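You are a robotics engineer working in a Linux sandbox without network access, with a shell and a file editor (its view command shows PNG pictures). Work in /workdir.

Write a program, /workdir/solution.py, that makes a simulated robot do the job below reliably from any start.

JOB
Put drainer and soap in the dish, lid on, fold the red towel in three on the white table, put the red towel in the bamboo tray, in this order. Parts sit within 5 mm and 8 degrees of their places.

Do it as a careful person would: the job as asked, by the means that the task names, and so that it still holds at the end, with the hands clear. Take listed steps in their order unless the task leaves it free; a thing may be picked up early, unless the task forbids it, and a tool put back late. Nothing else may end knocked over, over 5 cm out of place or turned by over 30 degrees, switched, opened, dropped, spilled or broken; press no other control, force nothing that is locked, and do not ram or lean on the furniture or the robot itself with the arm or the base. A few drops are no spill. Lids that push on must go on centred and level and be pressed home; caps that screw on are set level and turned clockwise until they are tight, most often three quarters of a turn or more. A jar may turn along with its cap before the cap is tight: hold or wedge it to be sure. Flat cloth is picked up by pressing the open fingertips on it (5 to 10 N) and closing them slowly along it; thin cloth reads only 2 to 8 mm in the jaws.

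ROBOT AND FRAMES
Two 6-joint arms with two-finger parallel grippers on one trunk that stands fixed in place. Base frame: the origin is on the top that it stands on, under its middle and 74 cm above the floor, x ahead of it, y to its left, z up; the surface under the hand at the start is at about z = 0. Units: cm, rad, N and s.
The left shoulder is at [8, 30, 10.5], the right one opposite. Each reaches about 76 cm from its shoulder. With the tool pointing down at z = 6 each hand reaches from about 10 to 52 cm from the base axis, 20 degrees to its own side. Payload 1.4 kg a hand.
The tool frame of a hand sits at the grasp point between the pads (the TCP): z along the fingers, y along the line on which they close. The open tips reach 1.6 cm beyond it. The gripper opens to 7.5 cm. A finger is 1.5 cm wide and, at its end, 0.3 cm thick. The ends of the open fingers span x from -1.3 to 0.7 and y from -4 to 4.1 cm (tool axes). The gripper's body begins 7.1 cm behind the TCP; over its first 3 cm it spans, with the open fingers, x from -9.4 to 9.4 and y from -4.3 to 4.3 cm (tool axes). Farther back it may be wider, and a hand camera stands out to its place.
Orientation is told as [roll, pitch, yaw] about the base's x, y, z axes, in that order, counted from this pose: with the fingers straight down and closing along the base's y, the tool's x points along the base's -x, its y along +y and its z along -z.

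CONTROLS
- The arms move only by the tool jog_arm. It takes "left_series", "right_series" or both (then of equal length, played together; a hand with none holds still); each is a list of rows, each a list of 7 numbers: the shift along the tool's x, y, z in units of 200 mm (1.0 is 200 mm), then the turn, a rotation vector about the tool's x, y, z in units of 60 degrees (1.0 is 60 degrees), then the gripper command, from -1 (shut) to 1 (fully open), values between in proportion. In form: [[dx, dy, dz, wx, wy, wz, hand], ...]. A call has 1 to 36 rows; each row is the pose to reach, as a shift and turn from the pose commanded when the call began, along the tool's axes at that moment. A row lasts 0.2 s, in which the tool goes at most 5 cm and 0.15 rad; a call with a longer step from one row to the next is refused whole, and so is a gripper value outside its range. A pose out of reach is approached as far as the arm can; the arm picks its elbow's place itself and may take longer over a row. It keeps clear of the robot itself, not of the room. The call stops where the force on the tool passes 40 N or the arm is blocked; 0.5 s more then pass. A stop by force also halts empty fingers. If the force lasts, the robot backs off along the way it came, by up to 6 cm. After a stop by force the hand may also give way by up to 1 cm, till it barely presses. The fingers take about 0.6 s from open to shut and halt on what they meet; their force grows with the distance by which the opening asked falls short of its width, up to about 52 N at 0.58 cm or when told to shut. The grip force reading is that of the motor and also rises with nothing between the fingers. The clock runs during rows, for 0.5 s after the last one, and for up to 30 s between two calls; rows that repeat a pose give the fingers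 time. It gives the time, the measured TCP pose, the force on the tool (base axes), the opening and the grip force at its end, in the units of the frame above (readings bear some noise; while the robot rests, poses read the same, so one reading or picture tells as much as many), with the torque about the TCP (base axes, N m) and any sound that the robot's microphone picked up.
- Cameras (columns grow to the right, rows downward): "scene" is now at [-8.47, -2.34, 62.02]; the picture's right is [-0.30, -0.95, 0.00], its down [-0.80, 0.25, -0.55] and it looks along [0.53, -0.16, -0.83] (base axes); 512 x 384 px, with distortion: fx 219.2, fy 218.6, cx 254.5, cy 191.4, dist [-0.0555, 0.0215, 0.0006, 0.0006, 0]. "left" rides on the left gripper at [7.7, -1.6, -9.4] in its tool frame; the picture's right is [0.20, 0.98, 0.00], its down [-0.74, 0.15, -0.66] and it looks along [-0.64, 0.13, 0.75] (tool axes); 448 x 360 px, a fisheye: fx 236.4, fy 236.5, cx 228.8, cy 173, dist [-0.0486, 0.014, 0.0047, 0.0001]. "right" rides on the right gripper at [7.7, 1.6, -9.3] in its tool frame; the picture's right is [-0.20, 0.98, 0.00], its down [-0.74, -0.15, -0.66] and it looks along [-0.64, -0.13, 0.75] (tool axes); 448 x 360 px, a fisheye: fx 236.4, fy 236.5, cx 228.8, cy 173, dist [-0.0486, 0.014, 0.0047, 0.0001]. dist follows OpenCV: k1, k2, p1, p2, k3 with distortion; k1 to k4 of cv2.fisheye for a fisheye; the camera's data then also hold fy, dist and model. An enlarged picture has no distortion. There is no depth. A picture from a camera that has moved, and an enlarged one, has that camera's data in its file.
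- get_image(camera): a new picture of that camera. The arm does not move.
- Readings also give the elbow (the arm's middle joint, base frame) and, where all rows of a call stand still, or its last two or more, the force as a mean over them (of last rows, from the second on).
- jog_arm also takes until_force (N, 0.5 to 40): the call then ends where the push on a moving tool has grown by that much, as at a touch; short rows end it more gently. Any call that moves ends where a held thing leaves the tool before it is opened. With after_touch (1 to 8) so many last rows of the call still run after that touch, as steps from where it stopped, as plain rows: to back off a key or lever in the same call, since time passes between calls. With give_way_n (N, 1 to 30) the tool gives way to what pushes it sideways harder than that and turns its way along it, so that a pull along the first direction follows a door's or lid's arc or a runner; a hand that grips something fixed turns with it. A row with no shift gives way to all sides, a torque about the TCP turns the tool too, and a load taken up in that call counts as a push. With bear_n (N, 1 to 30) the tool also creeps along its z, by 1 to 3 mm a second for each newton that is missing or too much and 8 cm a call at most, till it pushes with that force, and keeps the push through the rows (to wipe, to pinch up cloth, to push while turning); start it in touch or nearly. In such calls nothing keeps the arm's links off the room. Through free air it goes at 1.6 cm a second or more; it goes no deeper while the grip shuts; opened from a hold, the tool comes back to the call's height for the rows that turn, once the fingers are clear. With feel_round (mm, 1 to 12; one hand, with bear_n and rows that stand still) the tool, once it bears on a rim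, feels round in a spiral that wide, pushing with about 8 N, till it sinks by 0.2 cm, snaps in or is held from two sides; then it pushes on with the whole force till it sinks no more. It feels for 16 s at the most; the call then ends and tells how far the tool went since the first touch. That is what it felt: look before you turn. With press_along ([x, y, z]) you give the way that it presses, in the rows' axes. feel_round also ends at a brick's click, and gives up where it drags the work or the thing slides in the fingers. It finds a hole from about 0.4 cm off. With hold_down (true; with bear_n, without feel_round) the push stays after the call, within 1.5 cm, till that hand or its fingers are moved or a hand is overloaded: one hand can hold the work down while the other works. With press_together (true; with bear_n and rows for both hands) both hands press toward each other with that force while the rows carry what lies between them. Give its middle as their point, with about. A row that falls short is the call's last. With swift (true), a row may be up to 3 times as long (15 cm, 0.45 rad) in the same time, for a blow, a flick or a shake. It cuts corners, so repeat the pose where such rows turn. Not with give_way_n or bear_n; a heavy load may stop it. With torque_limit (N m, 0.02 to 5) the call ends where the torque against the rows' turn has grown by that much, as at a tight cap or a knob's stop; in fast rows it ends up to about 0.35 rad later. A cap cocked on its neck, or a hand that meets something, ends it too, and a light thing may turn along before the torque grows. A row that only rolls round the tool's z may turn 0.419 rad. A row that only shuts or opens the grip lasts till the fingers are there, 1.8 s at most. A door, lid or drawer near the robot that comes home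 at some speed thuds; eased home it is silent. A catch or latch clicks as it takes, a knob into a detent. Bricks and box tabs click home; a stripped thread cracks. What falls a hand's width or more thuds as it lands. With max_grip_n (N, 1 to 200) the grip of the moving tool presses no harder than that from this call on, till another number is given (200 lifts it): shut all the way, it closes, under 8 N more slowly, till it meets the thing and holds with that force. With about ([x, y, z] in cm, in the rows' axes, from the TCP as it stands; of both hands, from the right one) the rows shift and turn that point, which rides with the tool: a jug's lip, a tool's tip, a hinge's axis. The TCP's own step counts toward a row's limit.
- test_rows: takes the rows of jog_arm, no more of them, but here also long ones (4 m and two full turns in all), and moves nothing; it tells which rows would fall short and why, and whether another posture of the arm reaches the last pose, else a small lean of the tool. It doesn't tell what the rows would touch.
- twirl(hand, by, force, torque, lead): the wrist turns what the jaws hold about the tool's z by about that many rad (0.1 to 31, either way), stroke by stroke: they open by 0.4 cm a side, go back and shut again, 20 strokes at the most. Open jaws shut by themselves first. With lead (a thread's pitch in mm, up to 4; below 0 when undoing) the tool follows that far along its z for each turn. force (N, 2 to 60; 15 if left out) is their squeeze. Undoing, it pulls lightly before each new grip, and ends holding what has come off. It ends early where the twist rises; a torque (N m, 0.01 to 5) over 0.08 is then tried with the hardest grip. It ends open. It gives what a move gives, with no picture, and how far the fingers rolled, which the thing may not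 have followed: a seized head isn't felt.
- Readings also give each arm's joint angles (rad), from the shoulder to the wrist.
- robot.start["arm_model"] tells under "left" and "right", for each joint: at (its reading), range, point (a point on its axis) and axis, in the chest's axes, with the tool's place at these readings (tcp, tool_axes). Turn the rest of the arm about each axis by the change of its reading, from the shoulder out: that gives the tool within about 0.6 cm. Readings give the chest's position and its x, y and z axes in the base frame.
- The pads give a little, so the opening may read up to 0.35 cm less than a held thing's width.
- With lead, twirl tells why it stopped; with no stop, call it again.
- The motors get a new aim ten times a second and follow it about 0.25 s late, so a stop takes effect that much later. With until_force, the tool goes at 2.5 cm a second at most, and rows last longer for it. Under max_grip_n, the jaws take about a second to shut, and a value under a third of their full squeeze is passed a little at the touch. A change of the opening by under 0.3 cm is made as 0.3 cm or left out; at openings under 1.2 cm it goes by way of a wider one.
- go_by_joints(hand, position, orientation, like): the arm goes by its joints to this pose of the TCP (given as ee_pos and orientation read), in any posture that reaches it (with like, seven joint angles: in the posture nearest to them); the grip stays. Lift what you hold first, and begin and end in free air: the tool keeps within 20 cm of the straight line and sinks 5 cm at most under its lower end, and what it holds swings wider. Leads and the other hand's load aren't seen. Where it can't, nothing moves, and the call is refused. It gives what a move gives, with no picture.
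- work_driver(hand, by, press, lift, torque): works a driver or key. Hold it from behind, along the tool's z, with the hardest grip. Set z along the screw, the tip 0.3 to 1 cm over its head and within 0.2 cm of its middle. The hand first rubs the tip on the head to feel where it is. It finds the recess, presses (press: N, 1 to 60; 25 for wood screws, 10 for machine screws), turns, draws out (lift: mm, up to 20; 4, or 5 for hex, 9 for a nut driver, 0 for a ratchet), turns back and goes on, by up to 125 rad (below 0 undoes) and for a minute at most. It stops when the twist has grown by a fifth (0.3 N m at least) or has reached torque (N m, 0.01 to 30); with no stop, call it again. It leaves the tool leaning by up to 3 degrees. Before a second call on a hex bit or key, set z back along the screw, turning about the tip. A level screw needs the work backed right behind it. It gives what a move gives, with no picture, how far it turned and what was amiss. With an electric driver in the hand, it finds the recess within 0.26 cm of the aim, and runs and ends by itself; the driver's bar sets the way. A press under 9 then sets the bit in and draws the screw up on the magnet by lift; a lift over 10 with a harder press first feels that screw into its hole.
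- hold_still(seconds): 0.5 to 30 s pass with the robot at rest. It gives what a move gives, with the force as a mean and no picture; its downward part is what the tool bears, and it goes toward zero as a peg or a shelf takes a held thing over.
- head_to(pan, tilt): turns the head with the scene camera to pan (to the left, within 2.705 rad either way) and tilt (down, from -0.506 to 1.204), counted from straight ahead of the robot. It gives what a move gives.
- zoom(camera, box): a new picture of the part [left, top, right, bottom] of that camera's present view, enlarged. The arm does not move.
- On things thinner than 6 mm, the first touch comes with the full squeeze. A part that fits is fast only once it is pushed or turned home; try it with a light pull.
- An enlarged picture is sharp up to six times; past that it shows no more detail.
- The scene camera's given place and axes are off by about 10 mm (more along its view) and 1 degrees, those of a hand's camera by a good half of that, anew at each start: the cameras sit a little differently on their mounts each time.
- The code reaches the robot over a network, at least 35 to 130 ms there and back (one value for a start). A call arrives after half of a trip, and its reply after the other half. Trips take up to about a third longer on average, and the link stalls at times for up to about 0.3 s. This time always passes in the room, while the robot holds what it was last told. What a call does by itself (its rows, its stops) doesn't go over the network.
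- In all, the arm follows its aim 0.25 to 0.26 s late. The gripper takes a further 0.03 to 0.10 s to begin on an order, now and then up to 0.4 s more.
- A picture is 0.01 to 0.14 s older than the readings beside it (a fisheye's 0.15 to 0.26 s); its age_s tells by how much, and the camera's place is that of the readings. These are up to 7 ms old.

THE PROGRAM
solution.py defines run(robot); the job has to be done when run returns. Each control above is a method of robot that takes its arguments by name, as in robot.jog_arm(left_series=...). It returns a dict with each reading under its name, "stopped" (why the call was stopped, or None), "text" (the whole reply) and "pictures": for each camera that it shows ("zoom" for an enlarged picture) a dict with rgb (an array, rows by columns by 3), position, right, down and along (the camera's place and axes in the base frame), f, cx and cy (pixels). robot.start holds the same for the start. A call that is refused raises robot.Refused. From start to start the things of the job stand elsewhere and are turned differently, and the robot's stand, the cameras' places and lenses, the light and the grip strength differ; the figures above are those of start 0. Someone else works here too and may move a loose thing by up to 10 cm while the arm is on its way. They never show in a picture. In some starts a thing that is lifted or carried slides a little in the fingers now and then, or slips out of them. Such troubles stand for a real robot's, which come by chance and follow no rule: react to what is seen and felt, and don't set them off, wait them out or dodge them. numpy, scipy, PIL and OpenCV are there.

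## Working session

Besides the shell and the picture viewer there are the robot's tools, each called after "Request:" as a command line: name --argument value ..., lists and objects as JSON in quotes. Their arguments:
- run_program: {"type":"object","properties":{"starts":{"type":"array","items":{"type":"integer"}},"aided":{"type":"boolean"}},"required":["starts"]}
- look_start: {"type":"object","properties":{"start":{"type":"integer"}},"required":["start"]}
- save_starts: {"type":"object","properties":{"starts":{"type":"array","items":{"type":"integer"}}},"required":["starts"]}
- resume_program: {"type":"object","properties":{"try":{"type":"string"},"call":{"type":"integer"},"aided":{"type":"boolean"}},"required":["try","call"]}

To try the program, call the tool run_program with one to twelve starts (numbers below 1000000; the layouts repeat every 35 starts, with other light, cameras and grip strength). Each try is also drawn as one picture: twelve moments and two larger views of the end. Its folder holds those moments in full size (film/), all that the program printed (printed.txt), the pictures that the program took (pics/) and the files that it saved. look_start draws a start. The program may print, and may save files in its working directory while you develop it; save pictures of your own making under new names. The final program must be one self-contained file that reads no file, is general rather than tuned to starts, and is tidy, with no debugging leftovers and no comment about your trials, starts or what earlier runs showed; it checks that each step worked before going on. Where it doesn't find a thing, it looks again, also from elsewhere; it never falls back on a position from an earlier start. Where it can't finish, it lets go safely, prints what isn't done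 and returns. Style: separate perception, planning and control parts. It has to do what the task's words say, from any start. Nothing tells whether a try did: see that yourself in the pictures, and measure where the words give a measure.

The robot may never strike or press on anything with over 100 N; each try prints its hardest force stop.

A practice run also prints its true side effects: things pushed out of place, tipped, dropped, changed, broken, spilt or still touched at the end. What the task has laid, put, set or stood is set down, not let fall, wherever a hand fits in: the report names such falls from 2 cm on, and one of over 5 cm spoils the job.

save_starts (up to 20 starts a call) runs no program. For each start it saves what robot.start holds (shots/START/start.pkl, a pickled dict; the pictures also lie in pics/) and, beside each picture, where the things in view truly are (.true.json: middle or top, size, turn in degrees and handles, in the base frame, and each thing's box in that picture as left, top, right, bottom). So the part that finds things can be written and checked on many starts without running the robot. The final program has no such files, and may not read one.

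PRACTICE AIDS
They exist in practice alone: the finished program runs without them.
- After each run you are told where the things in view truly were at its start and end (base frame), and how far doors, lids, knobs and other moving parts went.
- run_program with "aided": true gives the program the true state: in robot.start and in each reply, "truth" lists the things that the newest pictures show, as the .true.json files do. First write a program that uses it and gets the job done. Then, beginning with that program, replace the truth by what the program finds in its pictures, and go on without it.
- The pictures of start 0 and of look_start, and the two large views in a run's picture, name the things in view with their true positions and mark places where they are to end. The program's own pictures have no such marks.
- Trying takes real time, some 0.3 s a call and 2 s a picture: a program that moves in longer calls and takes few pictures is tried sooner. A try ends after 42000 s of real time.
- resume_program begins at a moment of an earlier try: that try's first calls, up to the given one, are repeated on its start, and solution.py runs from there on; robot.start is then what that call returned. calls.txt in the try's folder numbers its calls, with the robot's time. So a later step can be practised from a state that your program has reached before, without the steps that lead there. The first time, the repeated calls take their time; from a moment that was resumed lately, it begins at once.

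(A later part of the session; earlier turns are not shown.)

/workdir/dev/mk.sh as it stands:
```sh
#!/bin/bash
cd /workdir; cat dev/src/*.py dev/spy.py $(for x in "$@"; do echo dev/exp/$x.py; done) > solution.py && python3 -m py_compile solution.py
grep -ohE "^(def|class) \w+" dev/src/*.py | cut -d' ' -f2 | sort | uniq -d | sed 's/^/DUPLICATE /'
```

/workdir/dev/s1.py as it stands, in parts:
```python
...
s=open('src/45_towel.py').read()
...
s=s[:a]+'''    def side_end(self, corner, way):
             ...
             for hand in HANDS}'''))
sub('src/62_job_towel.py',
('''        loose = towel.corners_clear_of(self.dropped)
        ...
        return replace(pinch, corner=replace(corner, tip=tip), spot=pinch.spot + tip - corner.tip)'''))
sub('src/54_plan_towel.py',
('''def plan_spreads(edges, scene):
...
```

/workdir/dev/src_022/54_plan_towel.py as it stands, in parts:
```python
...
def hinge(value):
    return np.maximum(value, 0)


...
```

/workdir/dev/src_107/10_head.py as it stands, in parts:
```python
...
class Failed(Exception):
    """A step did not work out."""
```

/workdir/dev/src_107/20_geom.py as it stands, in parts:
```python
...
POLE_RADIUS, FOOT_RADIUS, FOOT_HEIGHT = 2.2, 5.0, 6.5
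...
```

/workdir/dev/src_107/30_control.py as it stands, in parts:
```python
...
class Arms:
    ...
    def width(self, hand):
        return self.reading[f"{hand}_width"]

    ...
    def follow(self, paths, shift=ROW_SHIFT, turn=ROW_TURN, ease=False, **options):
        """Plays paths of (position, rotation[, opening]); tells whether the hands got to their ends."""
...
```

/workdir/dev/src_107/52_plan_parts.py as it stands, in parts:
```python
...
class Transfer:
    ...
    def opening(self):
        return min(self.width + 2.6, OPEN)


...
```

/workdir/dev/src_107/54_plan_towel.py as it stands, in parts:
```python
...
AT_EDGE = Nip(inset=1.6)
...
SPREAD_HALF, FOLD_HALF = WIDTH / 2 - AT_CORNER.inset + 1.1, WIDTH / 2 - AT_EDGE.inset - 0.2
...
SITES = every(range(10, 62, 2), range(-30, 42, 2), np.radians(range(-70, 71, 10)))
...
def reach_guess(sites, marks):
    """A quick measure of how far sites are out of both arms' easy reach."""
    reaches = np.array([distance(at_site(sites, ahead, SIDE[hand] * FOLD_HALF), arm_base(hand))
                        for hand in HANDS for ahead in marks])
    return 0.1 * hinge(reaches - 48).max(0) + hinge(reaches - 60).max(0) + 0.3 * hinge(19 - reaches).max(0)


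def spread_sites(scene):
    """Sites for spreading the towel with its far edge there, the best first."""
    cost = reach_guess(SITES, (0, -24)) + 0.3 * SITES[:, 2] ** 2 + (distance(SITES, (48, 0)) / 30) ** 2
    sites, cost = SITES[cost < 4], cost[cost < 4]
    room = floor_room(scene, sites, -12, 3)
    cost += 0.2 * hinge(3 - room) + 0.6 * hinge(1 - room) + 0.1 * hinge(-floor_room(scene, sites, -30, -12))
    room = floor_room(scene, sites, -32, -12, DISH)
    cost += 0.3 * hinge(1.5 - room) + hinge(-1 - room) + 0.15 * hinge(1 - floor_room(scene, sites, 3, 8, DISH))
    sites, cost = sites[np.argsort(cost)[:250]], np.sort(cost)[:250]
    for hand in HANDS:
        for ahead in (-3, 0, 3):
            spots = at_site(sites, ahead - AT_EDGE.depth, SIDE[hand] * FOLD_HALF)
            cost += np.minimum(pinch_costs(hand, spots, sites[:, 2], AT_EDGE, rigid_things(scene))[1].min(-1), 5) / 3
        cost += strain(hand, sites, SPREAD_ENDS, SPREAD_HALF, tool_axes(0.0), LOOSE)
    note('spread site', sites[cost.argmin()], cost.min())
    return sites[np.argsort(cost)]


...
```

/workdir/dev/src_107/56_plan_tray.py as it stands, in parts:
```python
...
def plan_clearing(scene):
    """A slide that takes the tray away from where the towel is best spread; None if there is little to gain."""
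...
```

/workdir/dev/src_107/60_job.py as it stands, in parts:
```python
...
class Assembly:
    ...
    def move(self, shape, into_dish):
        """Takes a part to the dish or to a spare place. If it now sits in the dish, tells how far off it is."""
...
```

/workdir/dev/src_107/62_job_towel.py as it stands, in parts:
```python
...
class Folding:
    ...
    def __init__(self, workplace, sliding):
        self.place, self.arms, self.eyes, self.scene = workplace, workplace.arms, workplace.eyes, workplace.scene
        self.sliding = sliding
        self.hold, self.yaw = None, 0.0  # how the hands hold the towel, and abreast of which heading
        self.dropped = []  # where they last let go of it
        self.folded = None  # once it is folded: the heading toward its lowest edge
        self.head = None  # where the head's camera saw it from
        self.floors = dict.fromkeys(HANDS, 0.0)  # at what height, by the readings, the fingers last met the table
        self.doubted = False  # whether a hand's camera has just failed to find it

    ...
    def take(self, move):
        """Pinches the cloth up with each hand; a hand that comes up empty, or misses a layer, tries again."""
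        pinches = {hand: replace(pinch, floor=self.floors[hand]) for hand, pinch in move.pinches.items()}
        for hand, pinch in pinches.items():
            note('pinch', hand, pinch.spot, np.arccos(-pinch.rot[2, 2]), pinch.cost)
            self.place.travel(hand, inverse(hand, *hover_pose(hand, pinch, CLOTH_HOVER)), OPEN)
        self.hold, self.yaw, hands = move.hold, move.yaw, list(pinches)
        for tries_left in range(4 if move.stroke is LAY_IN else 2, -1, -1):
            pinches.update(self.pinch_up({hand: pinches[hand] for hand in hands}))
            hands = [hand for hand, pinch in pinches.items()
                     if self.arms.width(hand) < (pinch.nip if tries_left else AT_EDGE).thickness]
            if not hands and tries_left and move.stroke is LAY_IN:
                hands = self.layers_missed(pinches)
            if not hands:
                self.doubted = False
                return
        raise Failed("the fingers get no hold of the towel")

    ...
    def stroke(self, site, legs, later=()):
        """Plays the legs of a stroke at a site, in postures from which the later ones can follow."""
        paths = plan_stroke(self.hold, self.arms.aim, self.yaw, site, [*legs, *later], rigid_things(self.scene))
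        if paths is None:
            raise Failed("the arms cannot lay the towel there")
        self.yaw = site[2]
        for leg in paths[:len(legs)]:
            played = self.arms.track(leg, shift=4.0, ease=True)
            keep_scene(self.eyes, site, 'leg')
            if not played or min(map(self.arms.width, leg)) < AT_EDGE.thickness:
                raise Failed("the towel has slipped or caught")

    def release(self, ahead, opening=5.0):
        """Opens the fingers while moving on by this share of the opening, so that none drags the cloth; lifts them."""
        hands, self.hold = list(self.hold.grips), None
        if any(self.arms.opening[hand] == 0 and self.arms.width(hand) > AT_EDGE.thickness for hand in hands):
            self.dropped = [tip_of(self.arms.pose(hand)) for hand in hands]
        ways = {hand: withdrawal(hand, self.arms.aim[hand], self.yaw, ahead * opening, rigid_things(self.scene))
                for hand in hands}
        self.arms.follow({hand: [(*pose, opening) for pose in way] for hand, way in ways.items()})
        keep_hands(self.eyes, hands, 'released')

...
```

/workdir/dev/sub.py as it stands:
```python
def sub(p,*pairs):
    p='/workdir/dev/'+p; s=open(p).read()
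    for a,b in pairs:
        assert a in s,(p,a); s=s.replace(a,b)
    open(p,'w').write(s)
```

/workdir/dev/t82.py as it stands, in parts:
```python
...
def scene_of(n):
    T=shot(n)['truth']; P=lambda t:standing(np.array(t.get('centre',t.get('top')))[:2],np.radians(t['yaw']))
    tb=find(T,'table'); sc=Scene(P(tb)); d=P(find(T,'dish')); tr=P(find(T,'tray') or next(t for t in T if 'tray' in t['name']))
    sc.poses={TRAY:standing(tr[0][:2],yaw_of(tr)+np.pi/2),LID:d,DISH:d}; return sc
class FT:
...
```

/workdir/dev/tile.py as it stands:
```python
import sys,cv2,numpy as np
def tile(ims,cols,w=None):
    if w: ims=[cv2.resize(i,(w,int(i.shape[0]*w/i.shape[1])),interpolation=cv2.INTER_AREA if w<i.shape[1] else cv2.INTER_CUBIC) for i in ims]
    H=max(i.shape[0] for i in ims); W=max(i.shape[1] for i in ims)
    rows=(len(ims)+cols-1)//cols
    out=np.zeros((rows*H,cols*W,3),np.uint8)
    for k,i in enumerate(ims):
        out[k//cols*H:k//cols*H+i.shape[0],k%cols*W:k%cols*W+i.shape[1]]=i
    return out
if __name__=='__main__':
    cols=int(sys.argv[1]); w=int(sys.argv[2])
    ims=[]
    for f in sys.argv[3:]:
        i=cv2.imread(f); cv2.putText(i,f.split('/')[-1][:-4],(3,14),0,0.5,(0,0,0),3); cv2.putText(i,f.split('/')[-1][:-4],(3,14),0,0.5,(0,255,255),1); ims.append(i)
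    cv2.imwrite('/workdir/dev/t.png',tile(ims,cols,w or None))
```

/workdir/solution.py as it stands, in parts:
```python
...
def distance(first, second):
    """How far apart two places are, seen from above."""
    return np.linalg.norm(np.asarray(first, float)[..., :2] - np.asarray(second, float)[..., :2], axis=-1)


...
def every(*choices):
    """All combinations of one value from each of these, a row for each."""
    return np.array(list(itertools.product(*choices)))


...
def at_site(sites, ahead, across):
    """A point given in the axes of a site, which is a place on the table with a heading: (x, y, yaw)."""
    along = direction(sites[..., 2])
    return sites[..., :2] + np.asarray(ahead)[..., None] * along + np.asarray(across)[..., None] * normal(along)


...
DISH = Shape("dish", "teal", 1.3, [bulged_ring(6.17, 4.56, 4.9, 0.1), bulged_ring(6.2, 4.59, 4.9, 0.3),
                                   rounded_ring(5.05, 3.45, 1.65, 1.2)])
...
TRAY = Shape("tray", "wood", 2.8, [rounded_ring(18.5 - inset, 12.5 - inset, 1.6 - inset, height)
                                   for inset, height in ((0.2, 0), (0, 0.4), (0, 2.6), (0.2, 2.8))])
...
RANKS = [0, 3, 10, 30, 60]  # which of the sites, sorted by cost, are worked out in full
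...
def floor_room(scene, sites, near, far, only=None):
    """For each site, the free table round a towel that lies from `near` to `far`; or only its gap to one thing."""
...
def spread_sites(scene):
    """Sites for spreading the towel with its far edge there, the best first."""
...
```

```bash
cd /workdir/dev; diff -rq src src_107; cmp ../solution.py final_109.py; cat > t140.py <<'E'
exec(open('/workdir/dev/t82.py').read().split('class FT')[0])
def post(site):
    P=at_site(site,*every(np.linspace(-26,3,30),np.linspace(-14,14,29)).T); return distance(P,(0,0)).min()
for n in map(int,sys.argv[1:]):
    try: sc=scene_of(n)
    except Exception as e: print(n,'no truth',e); continue
    sl=plan_clearing(sc)
    if sl: sc.poses[TRAY]=sl[2][-1]
    S=spread_sites(sc)[RANKS]
    print(n%35,'C' if sl else ' ',' '.join('[%d,%d,%d|p%.0f d%.0f t%.0f]'%(s[0],s[1],round(np.degrees(s[2])),post(s),floor_room(sc,s[None],-30,3,DISH)[0],floor_room(sc,s[None],-12,3)[0]) for s in S),flush=True)
E
ls ../shots | sort -n | tr '\n' ' ' | cut -c1-300; (python3 t140.py $(seq 0 17) > /tmp/a.txt & python3 t140.py $(seq 18 34) > /tmp/b.txt; wait); cat /tmp/a.txt /tmp/b.txt | tee /tmp/old_sites.txt; grep -n "def plan_clearing" -A28 src/56_plan_tray.py
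```

```text
0 1 2 3 4 5 6 7 8 9 10 11 12 13 14 15 16 17 18 19 20 21 22 23 24 25 26 27 28 29 30 31 32 33 34 35 36 37 38 39 1012 1014 1019 1020 1022 1024 1026 1027 1034 1047 1049 1054 1055 1057 1059 1061 1062 1069 1082 1084 1089 1090 1092 1096 1104 1117 1119 1124 1125 1127 1131 1139 1154 1174 1189 1209 1224 1244 
0   [46,0,0|p20 d13 t13] [44,2,10|p18 d14 t13] [48,0,0|p22 d13 t11] [44,2,-10|p17 d16 t14] [46,4,-10|p19 d18 t12]
1   [42,6,-30|p14 d5 t5] [40,8,-30|p14 d6 t6] [44,8,-20|p15 d8 t8] [44,4,-30|p15 d4 t4] [38,12,-30|p15 d9 t9]
2   [42,6,-30|p14 d12 t8] [40,8,-30|p14 d14 t11] [44,10,-30|p18 d17 t9] [42,2,-20|p13 d8 t3] [46,6,-30|p18 d14 t5]
3 C [42,6,-30|p14 d7 t7] [46,2,0|p20 d2 t2] [40,4,-30|p12 d5 t5] [46,6,10|p20 d3 t5] [46,12,-30|p21 d14 t4]
4   [46,0,0|p20 d7 t6] [44,2,10|p18 d6 t6] [48,0,0|p22 d6 t6] [46,2,10|p20 d5 t6] [42,-2,-20|p14 d6 t6]
5 C [42,6,-30|p14 d10 t9] [44,2,-10|p17 d2 t4] [40,2,-30|p11 d6 t5] [42,2,-20|p13 d5 t5] [46,6,-30|p18 d12 t7]
6   [42,6,-30|p14 d14 t6] [40,4,-30|p12 d11 t8] [44,8,-20|p15 d16 t4] [38,4,-40|p14 d10 t8] [44,10,-20|p16 d18 t2]
7 C [48,2,0|p22 d3 t3] [46,2,0|p20 d4 t3] [48,4,0|p22 d5 t5] [46,4,10|p20 d4 t4] [42,6,20|p16 d5 t5]
8   [46,0,0|p20 d14 t10] [44,2,10|p18 d14 t8] [48,0,0|p22 d13 t10] [46,0,-10|p19 d14 t8] [40,-2,-20|p12 d12 t9]
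9 C [42,10,-30|p17 d6 t6] [44,10,-30|p18 d5 t5] [44,14,-20|p18 d8 t8] [34,10,30|p8 d4 t5] [48,10,-20|p20 d4 t4]
10   [46,0,0|p20 d14 t10] [44,2,10|p18 d15 t14] [48,0,0|p22 d14 t8] [44,-2,10|p17 d11 t11] [40,2,10|p14 d16 t13]
11 C [46,0,0|p20 d5 t4] [44,2,10|p18 d5 t4] [42,-2,-10|p16 d3 t3] [42,2,0|p16 d6 t6] [46,-4,-10|p20 d2 t2]
12 C [42,6,-30|p14 d7 t7] [46,2,-10|p19 d4 t4] [44,8,-30|p17 d10 t8] [44,2,0|p18 d2 t2] [46,14,-20|p19 d16 t3]
13 C [44,16,-20|p19 d4 t4] [44,14,-20|p18 d2 t2] [42,14,-20|p16 d3 t3] [44,12,-30|p19 d2 t2] [50,16,-30|p27 d5 t5]
14   [44,16,-20|p19 d2 t2] [44,18,-20|p20 d3 t3] [48,16,-20|p22 d4 t2] [46,16,-10|p19 d3 t1] [44,24,-10|p22 d8 t3]
15   [20,0,0|p0 d4 t3] [46,16,-20|p20 d1 t1] [46,18,-20|p22 d3 t3] [48,14,-40|p28 d2 t2] [50,20,-10|p24 d6 t2]
16 C [46,0,0|p20 d9 t9] [44,2,10|p18 d12 t8] [48,0,0|p22 d9 t9] [40,-4,-20|p13 d12 t12] [40,-2,-20|p12 d13 t12]
17   [44,0,0|p18 d4 t4] [42,2,10|p16 d7 t7] [48,2,0|p22 d8 t6] [44,8,-20|p15 d13 t3] [38,2,-40|p12 d13 t9]
18   [46,14,-30|p22 d2 t4] [46,10,-40|p23 d2 t2] [48,12,-30|p23 d2 t5] [50,16,-20|p24 d-0 t6] [46,4,-50|p24 d1 t2]
19   [46,0,0|p20 d11 t11] [44,2,10|p18 d14 t13] [48,0,0|p22 d12 t11] [46,0,-10|p19 d11 t11] [44,-8,20|p15 d5 t4]
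20   [46,0,0|p20 d9 t7] [44,2,10|p18 d8 t7] [48,0,0|p22 d8 t5] [44,-2,10|p17 d4 t5] [48,-6,0|p22 d3 t4]
21 C [46,0,0|p20 d26 t10] [44,2,10|p18 d24 t10] [48,0,0|p22 d26 t11] [44,2,-10|p17 d31 t7] [42,2,0|p16 d28 t7]
22   [46,0,0|p20 d10 t9] [44,2,10|p18 d11 t8] [48,0,0|p22 d10 t8] [40,6,-30|p13 d17 t4] [46,6,10|p20 d15 t4]
23   [46,0,0|p20 d26 t8] [44,2,10|p18 d25 t7] [48,0,0|p22 d26 t6] [44,-2,10|p17 d21 t7] [44,-6,20|p15 d14 t5]
24 C [46,0,0|p20 d29 t9] [44,2,10|p18 d29 t7] [48,0,0|p22 d29 t8] [40,-8,30|p14 d15 t9] [46,-4,-10|p20 d26 t13]
25   [46,0,0|p20 d11 t8] [44,2,10|p18 d12 t6] [48,0,0|p22 d11 t8] [40,-4,-20|p13 d7 t7] [42,0,-20|p13 d11 t6]
26   [48,0,0|p22 d-2 t1] [50,22,-20|p27 d1 t3] [50,20,-20|p26 d-0 t2] [54,18,-30|p31 d3 t4] [54,14,-30|p29 d-0 t2]
27 C [46,0,0|p20 d21 t9] [44,2,10|p18 d21 t9] [48,0,0|p22 d22 t8] [42,-10,30|p17 d4 t8] [42,-2,0|p16 d19 t13]
28   [42,6,-30|p14 d12 t9] [40,8,-30|p14 d12 t12] [44,10,-30|p18 d17 t10] [38,2,-40|p12 d6 t6] [42,8,-40|p19 d13 t9]
29 C [42,6,-30|p14 d5 t5] [40,8,-30|p14 d7 t7] [46,4,-10|p19 d4 t4] [40,6,-40|p16 d7 t7] [42,8,-40|p19 d8 t8]
30   [46,0,0|p20 d17 t11] [44,2,10|p18 d17 t11] [48,0,0|p22 d17 t9] [46,0,-10|p19 d18 t12] [44,-10,20|p16 d3 t4]
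31   [42,6,-30|p14 d9 t9] [40,8,-30|p14 d10 t10] [44,10,-30|p18 d13 t10] [42,2,-20|p13 d4 t4] [46,14,-30|p22 d18 t5]
32   [46,0,0|p20 d8 t8] [44,2,10|p18 d8 t8] [48,0,0|p22 d8 t8] [46,2,10|p20 d8 t8] [44,-4,0|p18 d4 t4]
33   [42,6,-30|p14 d9 t9] [40,8,-30|p14 d12 t12] [40,10,-30|p15 d13 t12] [42,6,-40|p18 d10 t10] [42,-4,-20|p15 d4 t4]
34   [46,0,0|p20 d14 t10] [44,2,10|p18 d15 t10] [48,0,0|p22 d14 t8] [44,-2,10|p17 d11 t9] [42,2,0|p16 d17 t12]
129:def plan_clearing(scene):
130-    """A slide that takes the tray away from where the towel is best spread; None if there is little to gain."""
131-    others = {shape: pose for shape, pose in scene.poses.items() if shape is not TRAY}
132-    site = spread_sites(replace(scene, poses=others))[0]
133-    changes = every(range(-20, 21, 2), range(-20, 21, 2), np.radians(range(-24, 25, 12)))
134-    sites, now = berth_of(scene.poses[TRAY]) + changes, len(changes) // 2
135-    gap = stack_gap(np.array([[*at_site(site, ahead, 0), site[2]] for ahead in (-5, -19)]), sites).min(0)
136-    room = tray_room(scene, sites)
137-    cost = distance(changes, (0, 0)) / 10 + 1.5 * np.abs(changes[:, 2]) + hinge(8 - gap)
138-    cost += 2 * hinge(min(room[now], 4) - room)
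139-    best = np.argsort(cost)[:60:6]
140-    return first_found(slide_to(scene, site) for site in sites[best[cost[best] < cost[now] - 3]])
141-
142-
143-def plan_stow(stack, scene):
144-    """Lifts the folded towel by the long edge that its site heads to and lays it in the tray.
145-
146-    The stack's fourth number is its width. Gives the move and, if the tray has to come to its site first, the slide.
147-    """
148-    plan = first_found(stow_by(stack, scene, CARRY_HALF + change) for change in (0.0, -1.5, 1.5, 3.0))
149-    if plan is None:
150-        raise Failed("the hands cannot bring towel and tray together")
151-    return plan
152-
153-
154-def stow_by(stack, scene, half):
155-    """The same with the left hand so far to the left of the stack's middle and the other opposite; or None."""
156-    sites, costs = stow_costs(scene, stack[None, :3], 0.0, half)
157-    spots = {hand: Corner(at_site(stack, stack[3] / 2, SIDE[hand] * half), stack[2] + np.pi, juts=False)
```

```bash
cd /workdir/dev; python3 - <<'E'
from sub import sub
sub('src/54_plan_towel.py',('''    cost = reach_guess(SITES, (0, -24)) + 0.3 * SITES[:, 2] ** 2 + (distance(SITES, (48, 0)) / 30) ** 2
''','''    cost = reach_guess(SITES, (0, -24)) + 0.3 * SITES[:, 2] ** 2 + (distance(SITES, (48, 0)) / 30) ** 2
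    held_edge = at_site(SITES[:, None], *every((-26, -20, -14), np.linspace(-SPREAD_HALF, SPREAD_HALF, 5)).T)
    cost += hinge(FOOT_RADIUS + 6 - distance(held_edge, (0, 0)).min(-1))
'''),('''    """Sites for spreading the towel with its far edge there, the best first."""''','''    """Sites for spreading the towel with its far edge there and its near one clear of the pole, the best first."""'''))
sub('src/62_job_towel.py',('''        self.dropped = []  # where they last let go of it
''','''        self.hung = False  # whether it has hung from them since they took it
        self.dropped = []  # where they last let go of it after it had hung
'''),('''        self.hold, self.yaw, hands = move.hold, move.yaw, list(pinches)
''','''        self.hold, self.yaw, self.hung, hands = move.hold, move.yaw, False, list(pinches)
'''),('''                raise Failed("the towel has slipped or caught")
''','''                raise Failed("the towel has slipped or caught")
            self.hung = True
'''),('''        if any(self.arms.opening[hand] == 0 and self.arms.width(hand) > AT_EDGE.thickness for hand in hands):
''','''        holding = any(self.arms.opening[hand] == 0 and self.arms.width(hand) > AT_EDGE.thickness for hand in hands)
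        if holding and self.hung:
'''),('''                self.yaw = site[2]
                if not self.arms.follow(leg''','''                self.yaw, self.hung = site[2], True
                if not self.arms.follow(leg'''))
E
python3 t140.py 15 9 5 3; python3 t107.py 109
```

```text
15   [44,16,-20|p19 d2 t1] [48,16,-20|p22 d2 t2] [48,14,-20|p21 d0 t1] [50,16,-30|p27 d4 t4] [46,20,-30|p27 d6 t3]
9 C [42,10,-30|p17 d6 t6] [44,10,-30|p18 d5 t5] [44,14,-20|p18 d8 t8] [42,14,-20|p16 d8 t8] [42,8,-20|p13 d3 t3]
5 C [42,6,-30|p14 d10 t9] [44,2,-10|p17 d2 t4] [40,10,-30|p15 d12 t6] [46,6,-10|p18 d7 t7] [46,10,-10|p18 d11 t3]
3 C [42,6,-30|p14 d7 t7] [46,2,0|p20 d2 t2] [40,4,-30|p12 d5 t5] [44,0,-10|p17 d2 t2] [46,12,-30|p21 d14 t4]
```

View /workdir/dev/t.png

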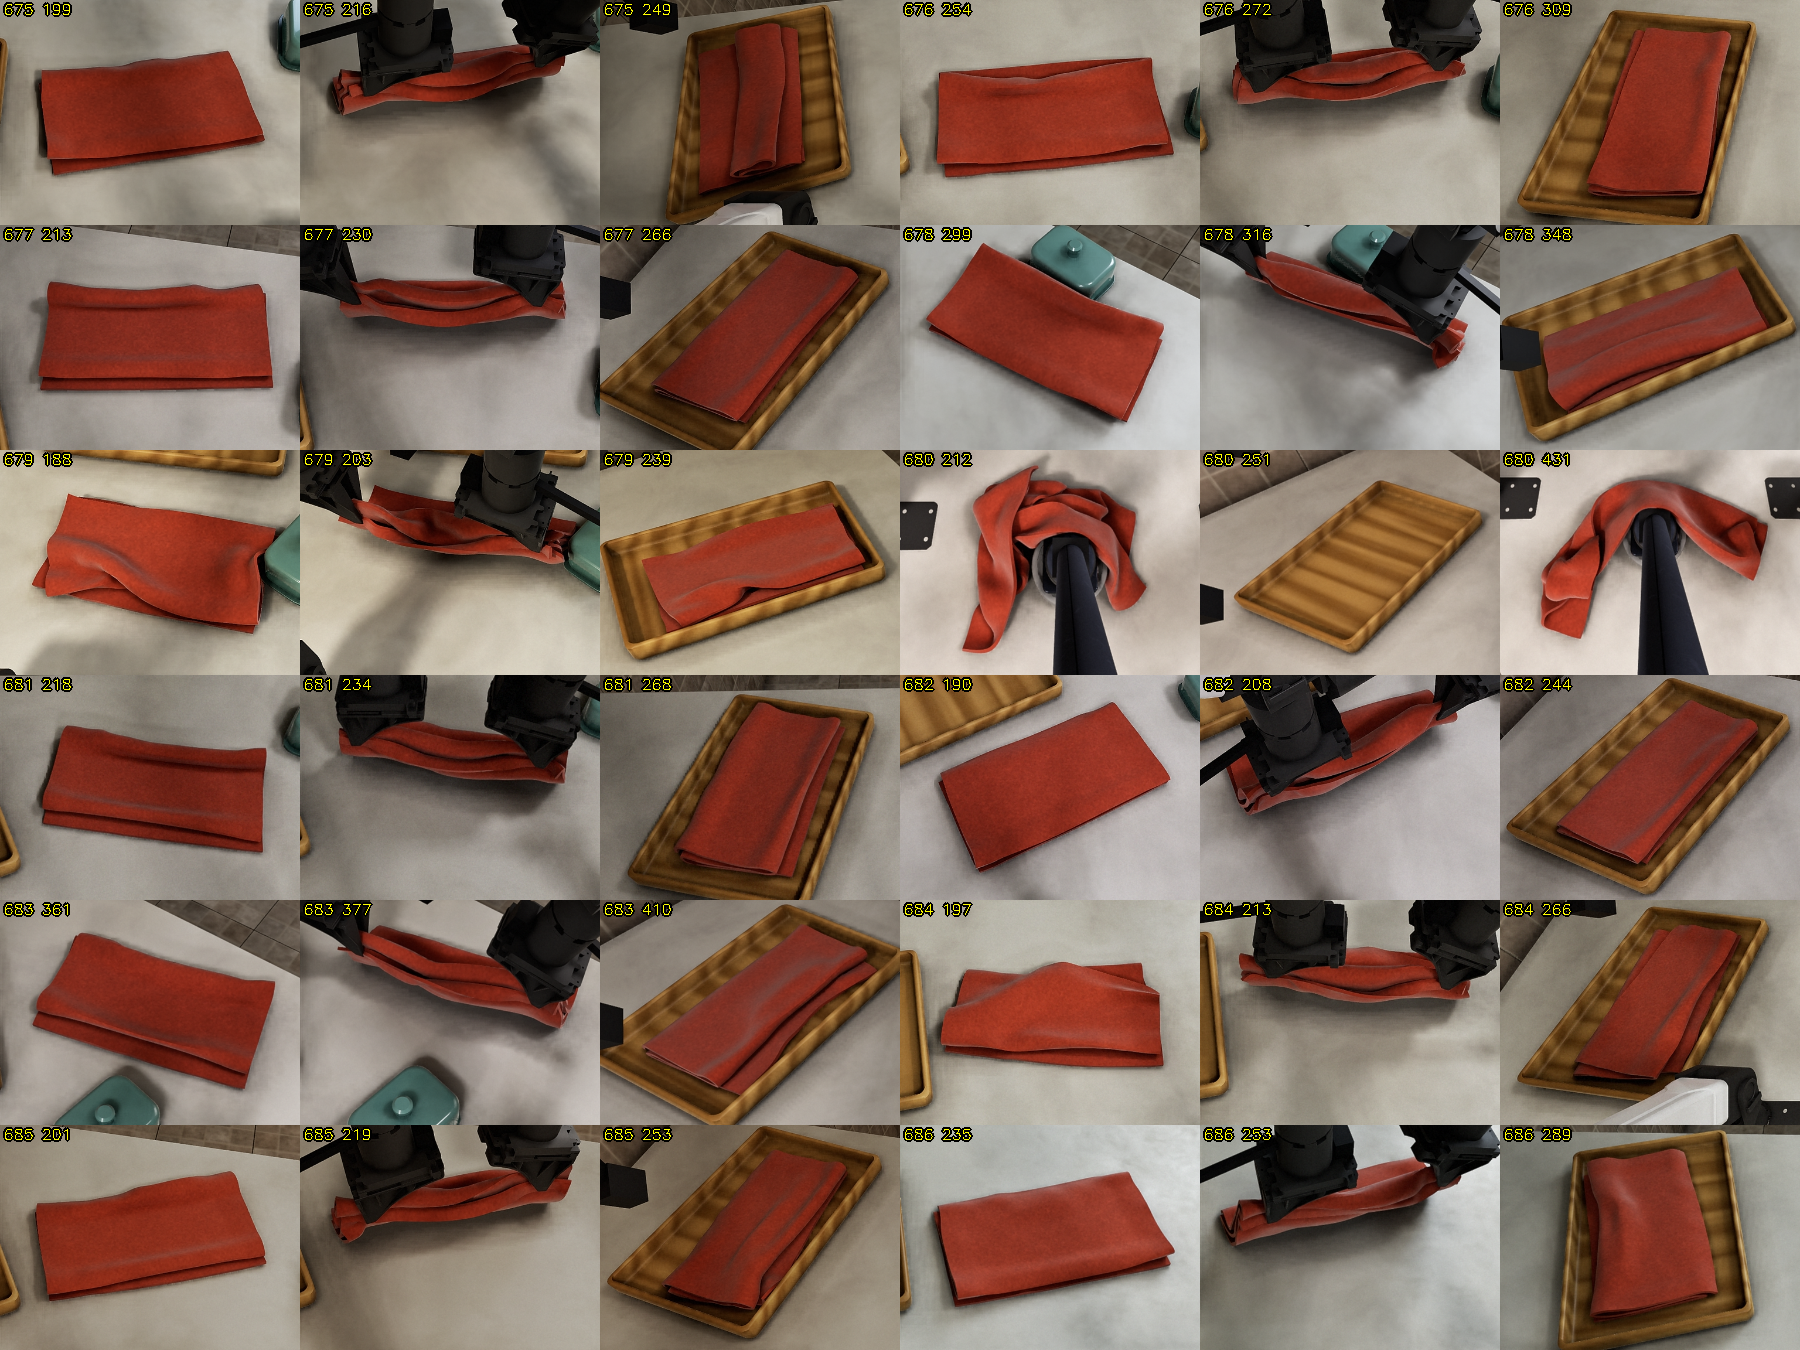

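```bash
cd /workdir; cat dev/exp/e23.py; cat dev/t125.py; cat dev/t107.py; tail -75 runs/109_start675/calls.txt | head -45 | tr '\n' ';'; grep -n "^TRAY\|^RIM_" -A2 dev/src/*.py
```

```text
def keep_fit(*a): pass
class suppress:
    def __init__(s, k): s.k = k
    def __enter__(s): pass
    def __exit__(s, t, e, tb):
        if t and issubclass(t, s.k): note('failed', e); return True
run = guarded(run)
_kh = keep_hands
def keep_hands(*a): pass
def keep_scene(eyes, site, tag):
    if min(map(eyes.arms.width, HANDS)) > 0.0 and getattr(keep_scene, 'on', False):
        _kh(eyes, HANDS, 'lay'); towel_truth('lay'); note('tips', *[tip_of(eyes.arms.pose(h)) for h in HANDS], site)
_stroke = Folding.stroke
def _s(self, site, legs, later=()):
    keep_scene.on = legs is LAY_IN
    return _stroke(self, site, legs, later)
Folding.stroke = _s
# aided e23: corner heights at the legs, short sides before and after the carry (left, right)
import glob,re,json,sys,numpy as np
np.set_printoptions(precision=1,suppress=True,linewidth=170)
C=lambda l:np.array(json.loads(re.search(r'\[\[.*\]\]',l)[0]))
for f in sorted(glob.glob(f'/workdir/runs/{sys.argv[1]}*/out.txt')):
    L=open(f).read().split('\n'); idx=[k for k,l in enumerate(L) if ' T lay' in l][-3:]
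    pre=C([l for l in L[:idx[0]] if ' T look' in l][-1]); post=C([l for l in L[idx[-1]:] if ' T look' in l][0])
    w=re.findall(r'\[[^\]]*\]',L[idx[-1]+1]); tips=[np.array(json.loads(x)) for x in w[:2]]; site=np.array(json.loads(w[2])); d=np.array([np.cos(site[2]),np.sin(site[2])])
    c2,c3=C(L[idx[1]]),C(L[idx[2]]); out=f.split('/')[-2][-3:]
    for t in tips:
        k=np.linalg.norm(c3-t,axis=1).argmin(); al=lambda p:(p[:2]-site[:2])@d
        out+=' | leg2 z %4.1f hem %5.1f %3.1f leg3 z %3.1f side %4.1f->%4.1f hemz %3.1f'%(c2[k,2],al(c2[3-k]),c2[3-k,2],c3[k,2],np.linalg.norm(pre[k]-pre[3-k]),np.linalg.norm(post[k]-post[3-k]),post[3-k,2])
    print(out)
# clean runs: stack before the carry, head check, end: t107.py RUNPREFIX
from lib import *
ims=[]
for d in sorted(glob.glob(f'/workdir/runs/{sys.argv[1]}_*')):
    F=sorted(glob.glob(d+'/pics/*.png')); kind=[f.split('_')[-1][:-4] for f in F]
    red=lambda f: colour_mask(cv2.imread(f)[...,::-1].astype(np.float32)/255,'red').mean()
    r=max(k for k in range(len(F)-2) if kind[k] in HANDS and kind[k+1]=='scene' and any(kind[j]=='right' for j in range(k-2,k+1)))
    a=r
    while kind[a] in HANDS: a-=1
    e=max(k for k in range(len(F)-5,len(F)) if kind[k]=='zoom' and red(F[k])>0.07)
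    for k in (a,r+2,e): ims.append(label(cv2.resize(cv2.imread(F[k]),(300,225)),d[-3:]+' '+os.path.basename(F[k])[:3]))
show(ims,6)
152 205.2 s jog_arm;153 208.7 s jog_arm;154 208.8 s get_image;155 208.9 s zoom;156 209.0 s zoom;157 209.2 s get_image;158 209.3 s zoom;159 214.1 s jog_arm;160 214.1 s get_image;161 215.5 s jog_arm;162 216.7 s jog_arm;163 217.7 s jog_arm;164 224.2 s jog_arm;165 225.2 s jog_arm;166 225.9 s jog_arm;167 226.7 s jog_arm;168 227.5 s jog_arm;169 228.2 s jog_arm;170 229.2 s jog_arm;171 230.3 s jog_arm;172 233.9 s jog_arm;173 234.0 s get_image;174 234.1 s zoom;175 234.2 s zoom;176 234.4 s get_image;177 234.5 s zoom;178 239.8 s jog_arm;179 244.4 s jog_arm;180 245.3 s jog_arm;181 245.4 s get_image;182 245.5 s get_image;183 246.3 s jog_arm;184 248.8 s jog_arm;185 251.0 s jog_arm;186 251.8 s jog_arm;187 252.5 s jog_arm;188 253.3 s jog_arm;189 255.6 s jog_arm;190 256.7 s jog_arm;191 257.7 s jog_arm;192 257.7 s get_image;193 257.8 s zoom;194 263.7 s jog_arm;195 266.3 s jog_arm;196 269.1 s jog_arm;dev/src/42_things.py:37:TRAY = Shape("tray", "wood", 2.8, [rounded_ring(18.5 - inset, 12.5 - inset, 1.6 - inset, height)
dev/src/42_things.py-38-                                   for inset, height in ((0.2, 0), (0, 0.4), (0, 2.6), (0.2, 2.8))])
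dev/src/42_things.py:39:RIM_WIDTH = 0.9
dev/src/42_things.py:40:RIM_HALF = TRAY.half - RIM_WIDTH / 2
dev/src/42_things.py-41-THINGS = (TRAY, LID, DISH, SOAP, DRAINER)
dev/src/42_things.py-42-TABLE_HALF = np.array([69.0, 35.0])
--
dev/src/56_plan_tray.py:14:RIM_OPENING, RIM_HOLD = 3.2, 1.55
dev/src/56_plan_tray.py-15-RIM = np.array([(x, side * RIM_HALF[1], 0.0) for side in (-1, 1) for x in np.linspace(-14, 14, 9)] +
dev/src/56_plan_tray.py-16-               [(side * RIM_HALF[0], y, np.pi / 2) for side in (-1, 1) for y in np.linspace(-8, 8, 5)])
```

```bash
cd /workdir/dev; cat exp/e21.py rel.sh var.sh; sed -n 143,176p src/56_plan_tray.py; grep -n "class Workplace" -A95 src/60_job.py
```

```text
VARIANT = 'base'
@guarded
def run(robot):
    A = Arms(robot); A.opening = {h: 0.0 for h in HANDS}; E = Eyes(A)
    tips = {h: tip_of(A.pose(h)) for h in HANDS}; yaw = site_between(tips['left'], tips['right'])[2] + np.pi; out = at_height(direction(yaw), 0.0); R = turn_about(2, -yaw)
    whole = E.look('scene'); lines = []
    def shots(tag, pics=True):
        P = np.array([t * [1, 1, 0] + a * out + [0, 0, z] for t in tips.values() for a in (-15, 10) for z in (0, 8)])
        keep_hands(E, ['right'], tag)
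        C = np.array(SPY.truth('towel')['own_corners'])
        if not hasattr(shots, 'k'): shots.k = {h: np.linalg.norm(C - tips[h], axis=1).argmin() for h in HANDS}
        print(tag, *[_fmt(np.round(R @ (C[shots.k[h]] - tips[h] * [1, 1, 0]), 1)) + ' %.1f' % distance(C[shots.k[h]], C[3 - shots.k[h]]) for h in HANDS])
    def move(by, opening=None, **kw): A.go({h: (*within_reach(h, (A.aim[h][0] + by[0] * out + by[1] * UP, A.aim[h][1])), A.opening[h] if opening is None else opening) for h in HANDS}, **kw)
    class Free:
        def clearance(s, hand, poses, *a, **k): return np.ones(3)
    def release(ahead=0.5, opening=6.0, hands=HANDS):
        ways = {h: withdrawal(h, A.aim[h], yaw, ahead * opening, Free()) for h in hands}
        A.follow({h: [(*p, opening) for p in w[:6]] for h, w in ways.items()}); shots('open')
        A.follow({h: [(*p, opening) for p in w[6:]] for h, w in ways.items()}); shots('away')
    shots('held')
    exec(STEPS)
#!/bin/bash
cd /workdir/dev; bash mk.sh e21; printf 'STEPS = """%s"""\n' "$1" >> ../solution.py
#!/bin/bash
# var.sh "python expr" exp... : builds solution.py with VAR=expr
v="$1"; shift; /workdir/dev/mk.sh "$@"; echo "VAR=$v" >> /workdir/solution.py
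def plan_stow(stack, scene):
    """Lifts the folded towel by the long edge that its site heads to and lays it in the tray.

    The stack's fourth number is its width. Gives the move and, if the tray has to come to its site first, the slide.
    """
    plan = first_found(stow_by(stack, scene, CARRY_HALF + change) for change in (0.0, -1.5, 1.5, 3.0))
    if plan is None:
        raise Failed("the hands cannot bring towel and tray together")
    return plan


def stow_by(stack, scene, half):
    """The same with the left hand so far to the left of the stack's middle and the other opposite; or None."""
    sites, costs = stow_costs(scene, stack[None, :3], 0.0, half)
    spots = {hand: Corner(at_site(stack, stack[3] / 2, SIDE[hand] * half), stack[2] + np.pi, juts=False)
             for hand in HANDS}
    for index in np.argsort(costs[0])[:20]:
        site, slide = sites[index], None
        if costs[0, index] > 12:
            break
        if np.abs(way_to(scene, site)).max() > 1e-6:
            slide = slide_to(scene, site, stack[:3])
            if not slide:
                continue
        then = replace(scene, poses={**scene.poses, TRAY: standing(site, site[2] + np.pi / 2)})
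        pinches = best_pair(*(ranked_pinches(hand, spots[hand], 0, AT_STACK, rigid_things(scene, (TRAY,)),
                                             later=partial(laying_strain, hand, site[None], half)) for hand in HANDS))
        if not pinches:
            continue
        hold = Hold(grips_of(pinches), half, HANGING, REACHING, most_twist=0.65)
        for move in first_workable(then, pinches, stack[2], hold, [site], LAY_IN):
            note('stow', half, costs[0, index], site, [np.arccos(-p.rot[2, 2]) for p in pinches.values()])
            return move, slide
    return None
7:class Workplace:
8-    """The robot at its table: moves the hands through free air and keeps the scene up to date."""
9-
10-    HEAD_TILT = 1.0
11-
12-    def __init__(self, robot):
13-        self.arms = Arms(robot)
14-        self.eyes = Eyes(self.arms)
15-        self.scene = None
16-        self.pan = None
17-
18-    def begin(self):
19-        """Draws both arms back, sets the scene camera right and finds the table."""
20-        self.play({hand: np.linspace(self.arms.joints(hand), PARKED, 30) for hand in HANDS}, OPEN)
21-        self.turn_head(0.0)
22-        if not self.eyes.calibrate_scene():
23-            self.eyes.calibrate_scene()
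24-        self.scene = Scene(find_table(self.eyes.look("scene")))
25-        note('table', self.scene.table[0], np.degrees(yaw_of(self.scene.table)), self.eyes.correction['scene'])
26-
27-    def turn_head(self, pan):
28-        if pan != self.pan:
29-            self.arms.call("head_to", pan=pan, tilt=self.HEAD_TILT)
30-            self.pan = pan
31-
32-    def play(self, paths, opening):
33-        """Moves the arms together along paths of joint angles."""
34-        count = int(max(rows_needed(hand, path)[-1] for hand, path in paths.items())) + 1
35-        poses = {hand: [(*forward(hand, joints), opening) for joints in spread_over(hand, path, count)]
36-                 for hand, path in paths.items()}
37-        if not self.arms.follow(poses):
38-            raise Failed("an arm was stopped on its way")
39-        for hand in self.arms.unsure & set(paths):
40-            self.arms.resync(hand, paths[hand])
41-
42-    def travel(self, hand, joints, opening, scene=None):
43-        """Takes an empty hand to these joint angles, round all that is known to be in the way."""
44-        if joints is None or joint_room(joints) < 0:
45-            raise Failed(f"the {hand} hand cannot reach its aim")
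46-        self.arms.check_aim(hand)
47-        start, other = inverse(hand, *self.arms.aim[hand]), other_hand(hand)
48-        start = self.arms.joints(hand) if joint_room(start) < -0.05 else start
49-        if np.abs(joints - start).max() > 0.03:
50-            path = joint_path(hand, start, joints, opening, Obstacles(scene or self.scene),
51-                              arm_spheres(other, self.arms.joints(other), OPEN))
52-            if path is None:
53-                raise Failed(f"the {hand} arm finds no free way")
54-            self.play({hand: path}, opening)
55-
56-    def park(self, swing=0.0):
57-        """Draws the arms back, swung outward by this angle, the one that is farther from there first."""
58-        goal = PARKED - [swing, 0, 0, 0, 0, 0]
59-        for hand in sorted(HANDS, key=lambda hand: -np.abs(self.arms.joints(hand) - goal).sum()):
60-            self.travel(hand, goal, OPEN)
61-
62-    def viewpoints(self):
63-        """Brings one camera after another into place: the head's past the arms, then those of the hands."""
64-        for swing, pan in ((0.0, 0.0), (0.9, 0.0), (-0.5, 0.0), (0.9, -0.6), (0.9, 0.6)):
65-            self.park(swing)
66-            self.turn_head(pan)
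67-            yield "scene"
68-        for hand, swing in itertools.product(HANDS[::-1], (0.8, 0.0, -0.8)):
69-            self.park()
70-            self.travel(hand, LOOKOUT - [swing, 0, 0, 0, 0, 0], OPEN)
71-            yield hand
72-
73-    def survey(self, needed, optional=()):
74-        """Finds the towel and these things, the needed ones from as many viewpoints as it takes.
75-
76-        A doubtful sighting of a needed thing counts only if it is the best from three viewpoints.
77-        """
78-        scene, doubtful = self.scene, {shape: NOT_SEEN for shape in THINGS if shape in (*needed, *optional)}
79-        for count, camera in enumerate(self.viewpoints(), 1):
80-            whole = self.eyes.look(camera)
81-            for shape in list(doubtful):
82-                doubtful[shape] = best_fit(doubtful[shape], find_thing(self.eyes, camera, whole, shape, scene))
83-                if doubtful[shape][1] > BEYOND_DOUBT[shape]:
84-                    scene.poses[shape], _ = doubtful.pop(shape)
85-                    doubtful.update({other: NOT_SEEN for other in doubtful if other.material == shape.material})
86-            if count == 1:
87-                overview, scene.cloth = whole, cloth_points(whole, scene.table)
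88-            sighted = {shape: pose for shape, (pose, _) in doubtful.items() if pose}
89-            missing = [shape for shape in needed if shape in doubtful and (count < 3 or shape not in sighted)]
90-            scene.poses.update({} if missing else sighted)
91-            scene.clutter = find_clutter(overview, scene)
92-            if not missing:
93-                return
94-        raise Failed(f"the {missing[0].name} is nowhere to be seen")
95-
96-
97-# ======================================================================================================================
98-# The job: the soap dish
99-# ======================================================================================================================
100-
101-class Assembly:
102-    """Puts the drainer, the soap and the lid in their places."""
```

```bash
cd /workdir/dev; sed -i "s/keep_hands(E, \['right'\], tag)/keep_hands(E, HANDS, tag); _save(tag + '_scene', _u8(E.enlarge('scene', whole, P)))/" exp/e21.py; bash rel.sh "print({h: (_fmt(tips[h]), _fmt(R @ A.pose(h)[1]), A.width(h)) for h in HANDS}, yaw)
release()"
```

```text
(no output)
```

Request:
resume_program --try "109_start675" --call 196 --aided true

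```text
start 675: the program ran to its end; ended at 273 s after 12 calls; force stops 0; side effects: none; picture: runs/113_start675/film.png
truly, at the start (base frame, cm): teal soap dish middle [48.6, -33.4, 0.7], turned -10.0 degrees; slatted soap drainer middle [56.7, -14.0, 0.7], turned 60.0 degrees; purple soap bar middle [52.5, 6.5, 1.0], turned -20.0 degrees; teal china lid middle [25.7, -23.4, 3.2], turned -7.0 degrees; red towel middle [33.5, 8.6, 1.9], its own corners [[41.0, 21.0, 0.5], [27.5, 12.1, 0.3], [16.9, -1.7, 2.8], [44.5, 2.0, 0.3]], 28% lying open; white table top [25.1, 8.1, 0.0], turned 100.0 degrees; bamboo tray inside top [31.0, 43.9, 0.6], turned 109.0 degrees; bamboo tray middle [31.0, 43.9, 1.4], turned 109.0 degrees; succulent middle [8.0, -56.8, 5.3], turned 100.0 degrees
truly, at the end (base frame, cm): teal soap dish middle [48.6, -33.4, 0.7], turned -10.0 degrees; teal china lid middle [48.7, -33.5, 3.7], turned -10.0 degrees; red towel middle [33.4, 32.5, 1.8], its own corners [[39.8, 17.7, 1.5], [39.3, 47.1, 0.9], [22.2, 45.9, 0.9], [24.9, 17.4, 0.9]], 35% lying open; white table top [25.1, 8.1, 0.0], turned 100.0 degrees; bamboo tray inside top [33.8, 32.1, 0.6], turned -179.0 degrees; bamboo tray middle [33.8, 32.1, 1.4], turned -179.0 degrees
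held [1.1,-2.0,8.0] 9.6 [0.6,2.9,6.8] 8.4
{'left': ('[31.2,43.52,7.03]', '[[-0.0,-0.99,-0.13],[-1.0,0.0,0.0],[-0.0,0.13,-0.99]]', 0.99), 'right': ('[31.91,20.85,7.5]', '[[-0.15,0.92,-0.35],[0.92,-0.0,-0.39],[-0.36,-0.38,-0.85]]', 0.91)} 3.17302755550226
open [8.9,-2.7,0.9] 17.1 [7.1,3.2,0.9] 14.9
away [8.9,-2.7,0.9] 17.1 [7.1,3.2,0.9] 14.9
```

```bash
cd /workdir/dev; ls ../runs/113_start675; python3 tile.py 3 520 ../runs/113_start675/*.jpg
```

```text
002_held_left.jpg
003_held_right.jpg
004_held_scene.jpg
006_open_left.jpg
007_open_right.jpg
008_open_scene.jpg
010_away_left.jpg
011_away_right.jpg
012_away_scene.jpg
calls.txt
film
film.png
log.pkl
out.txt
pics
printed.txt
solution.py
```

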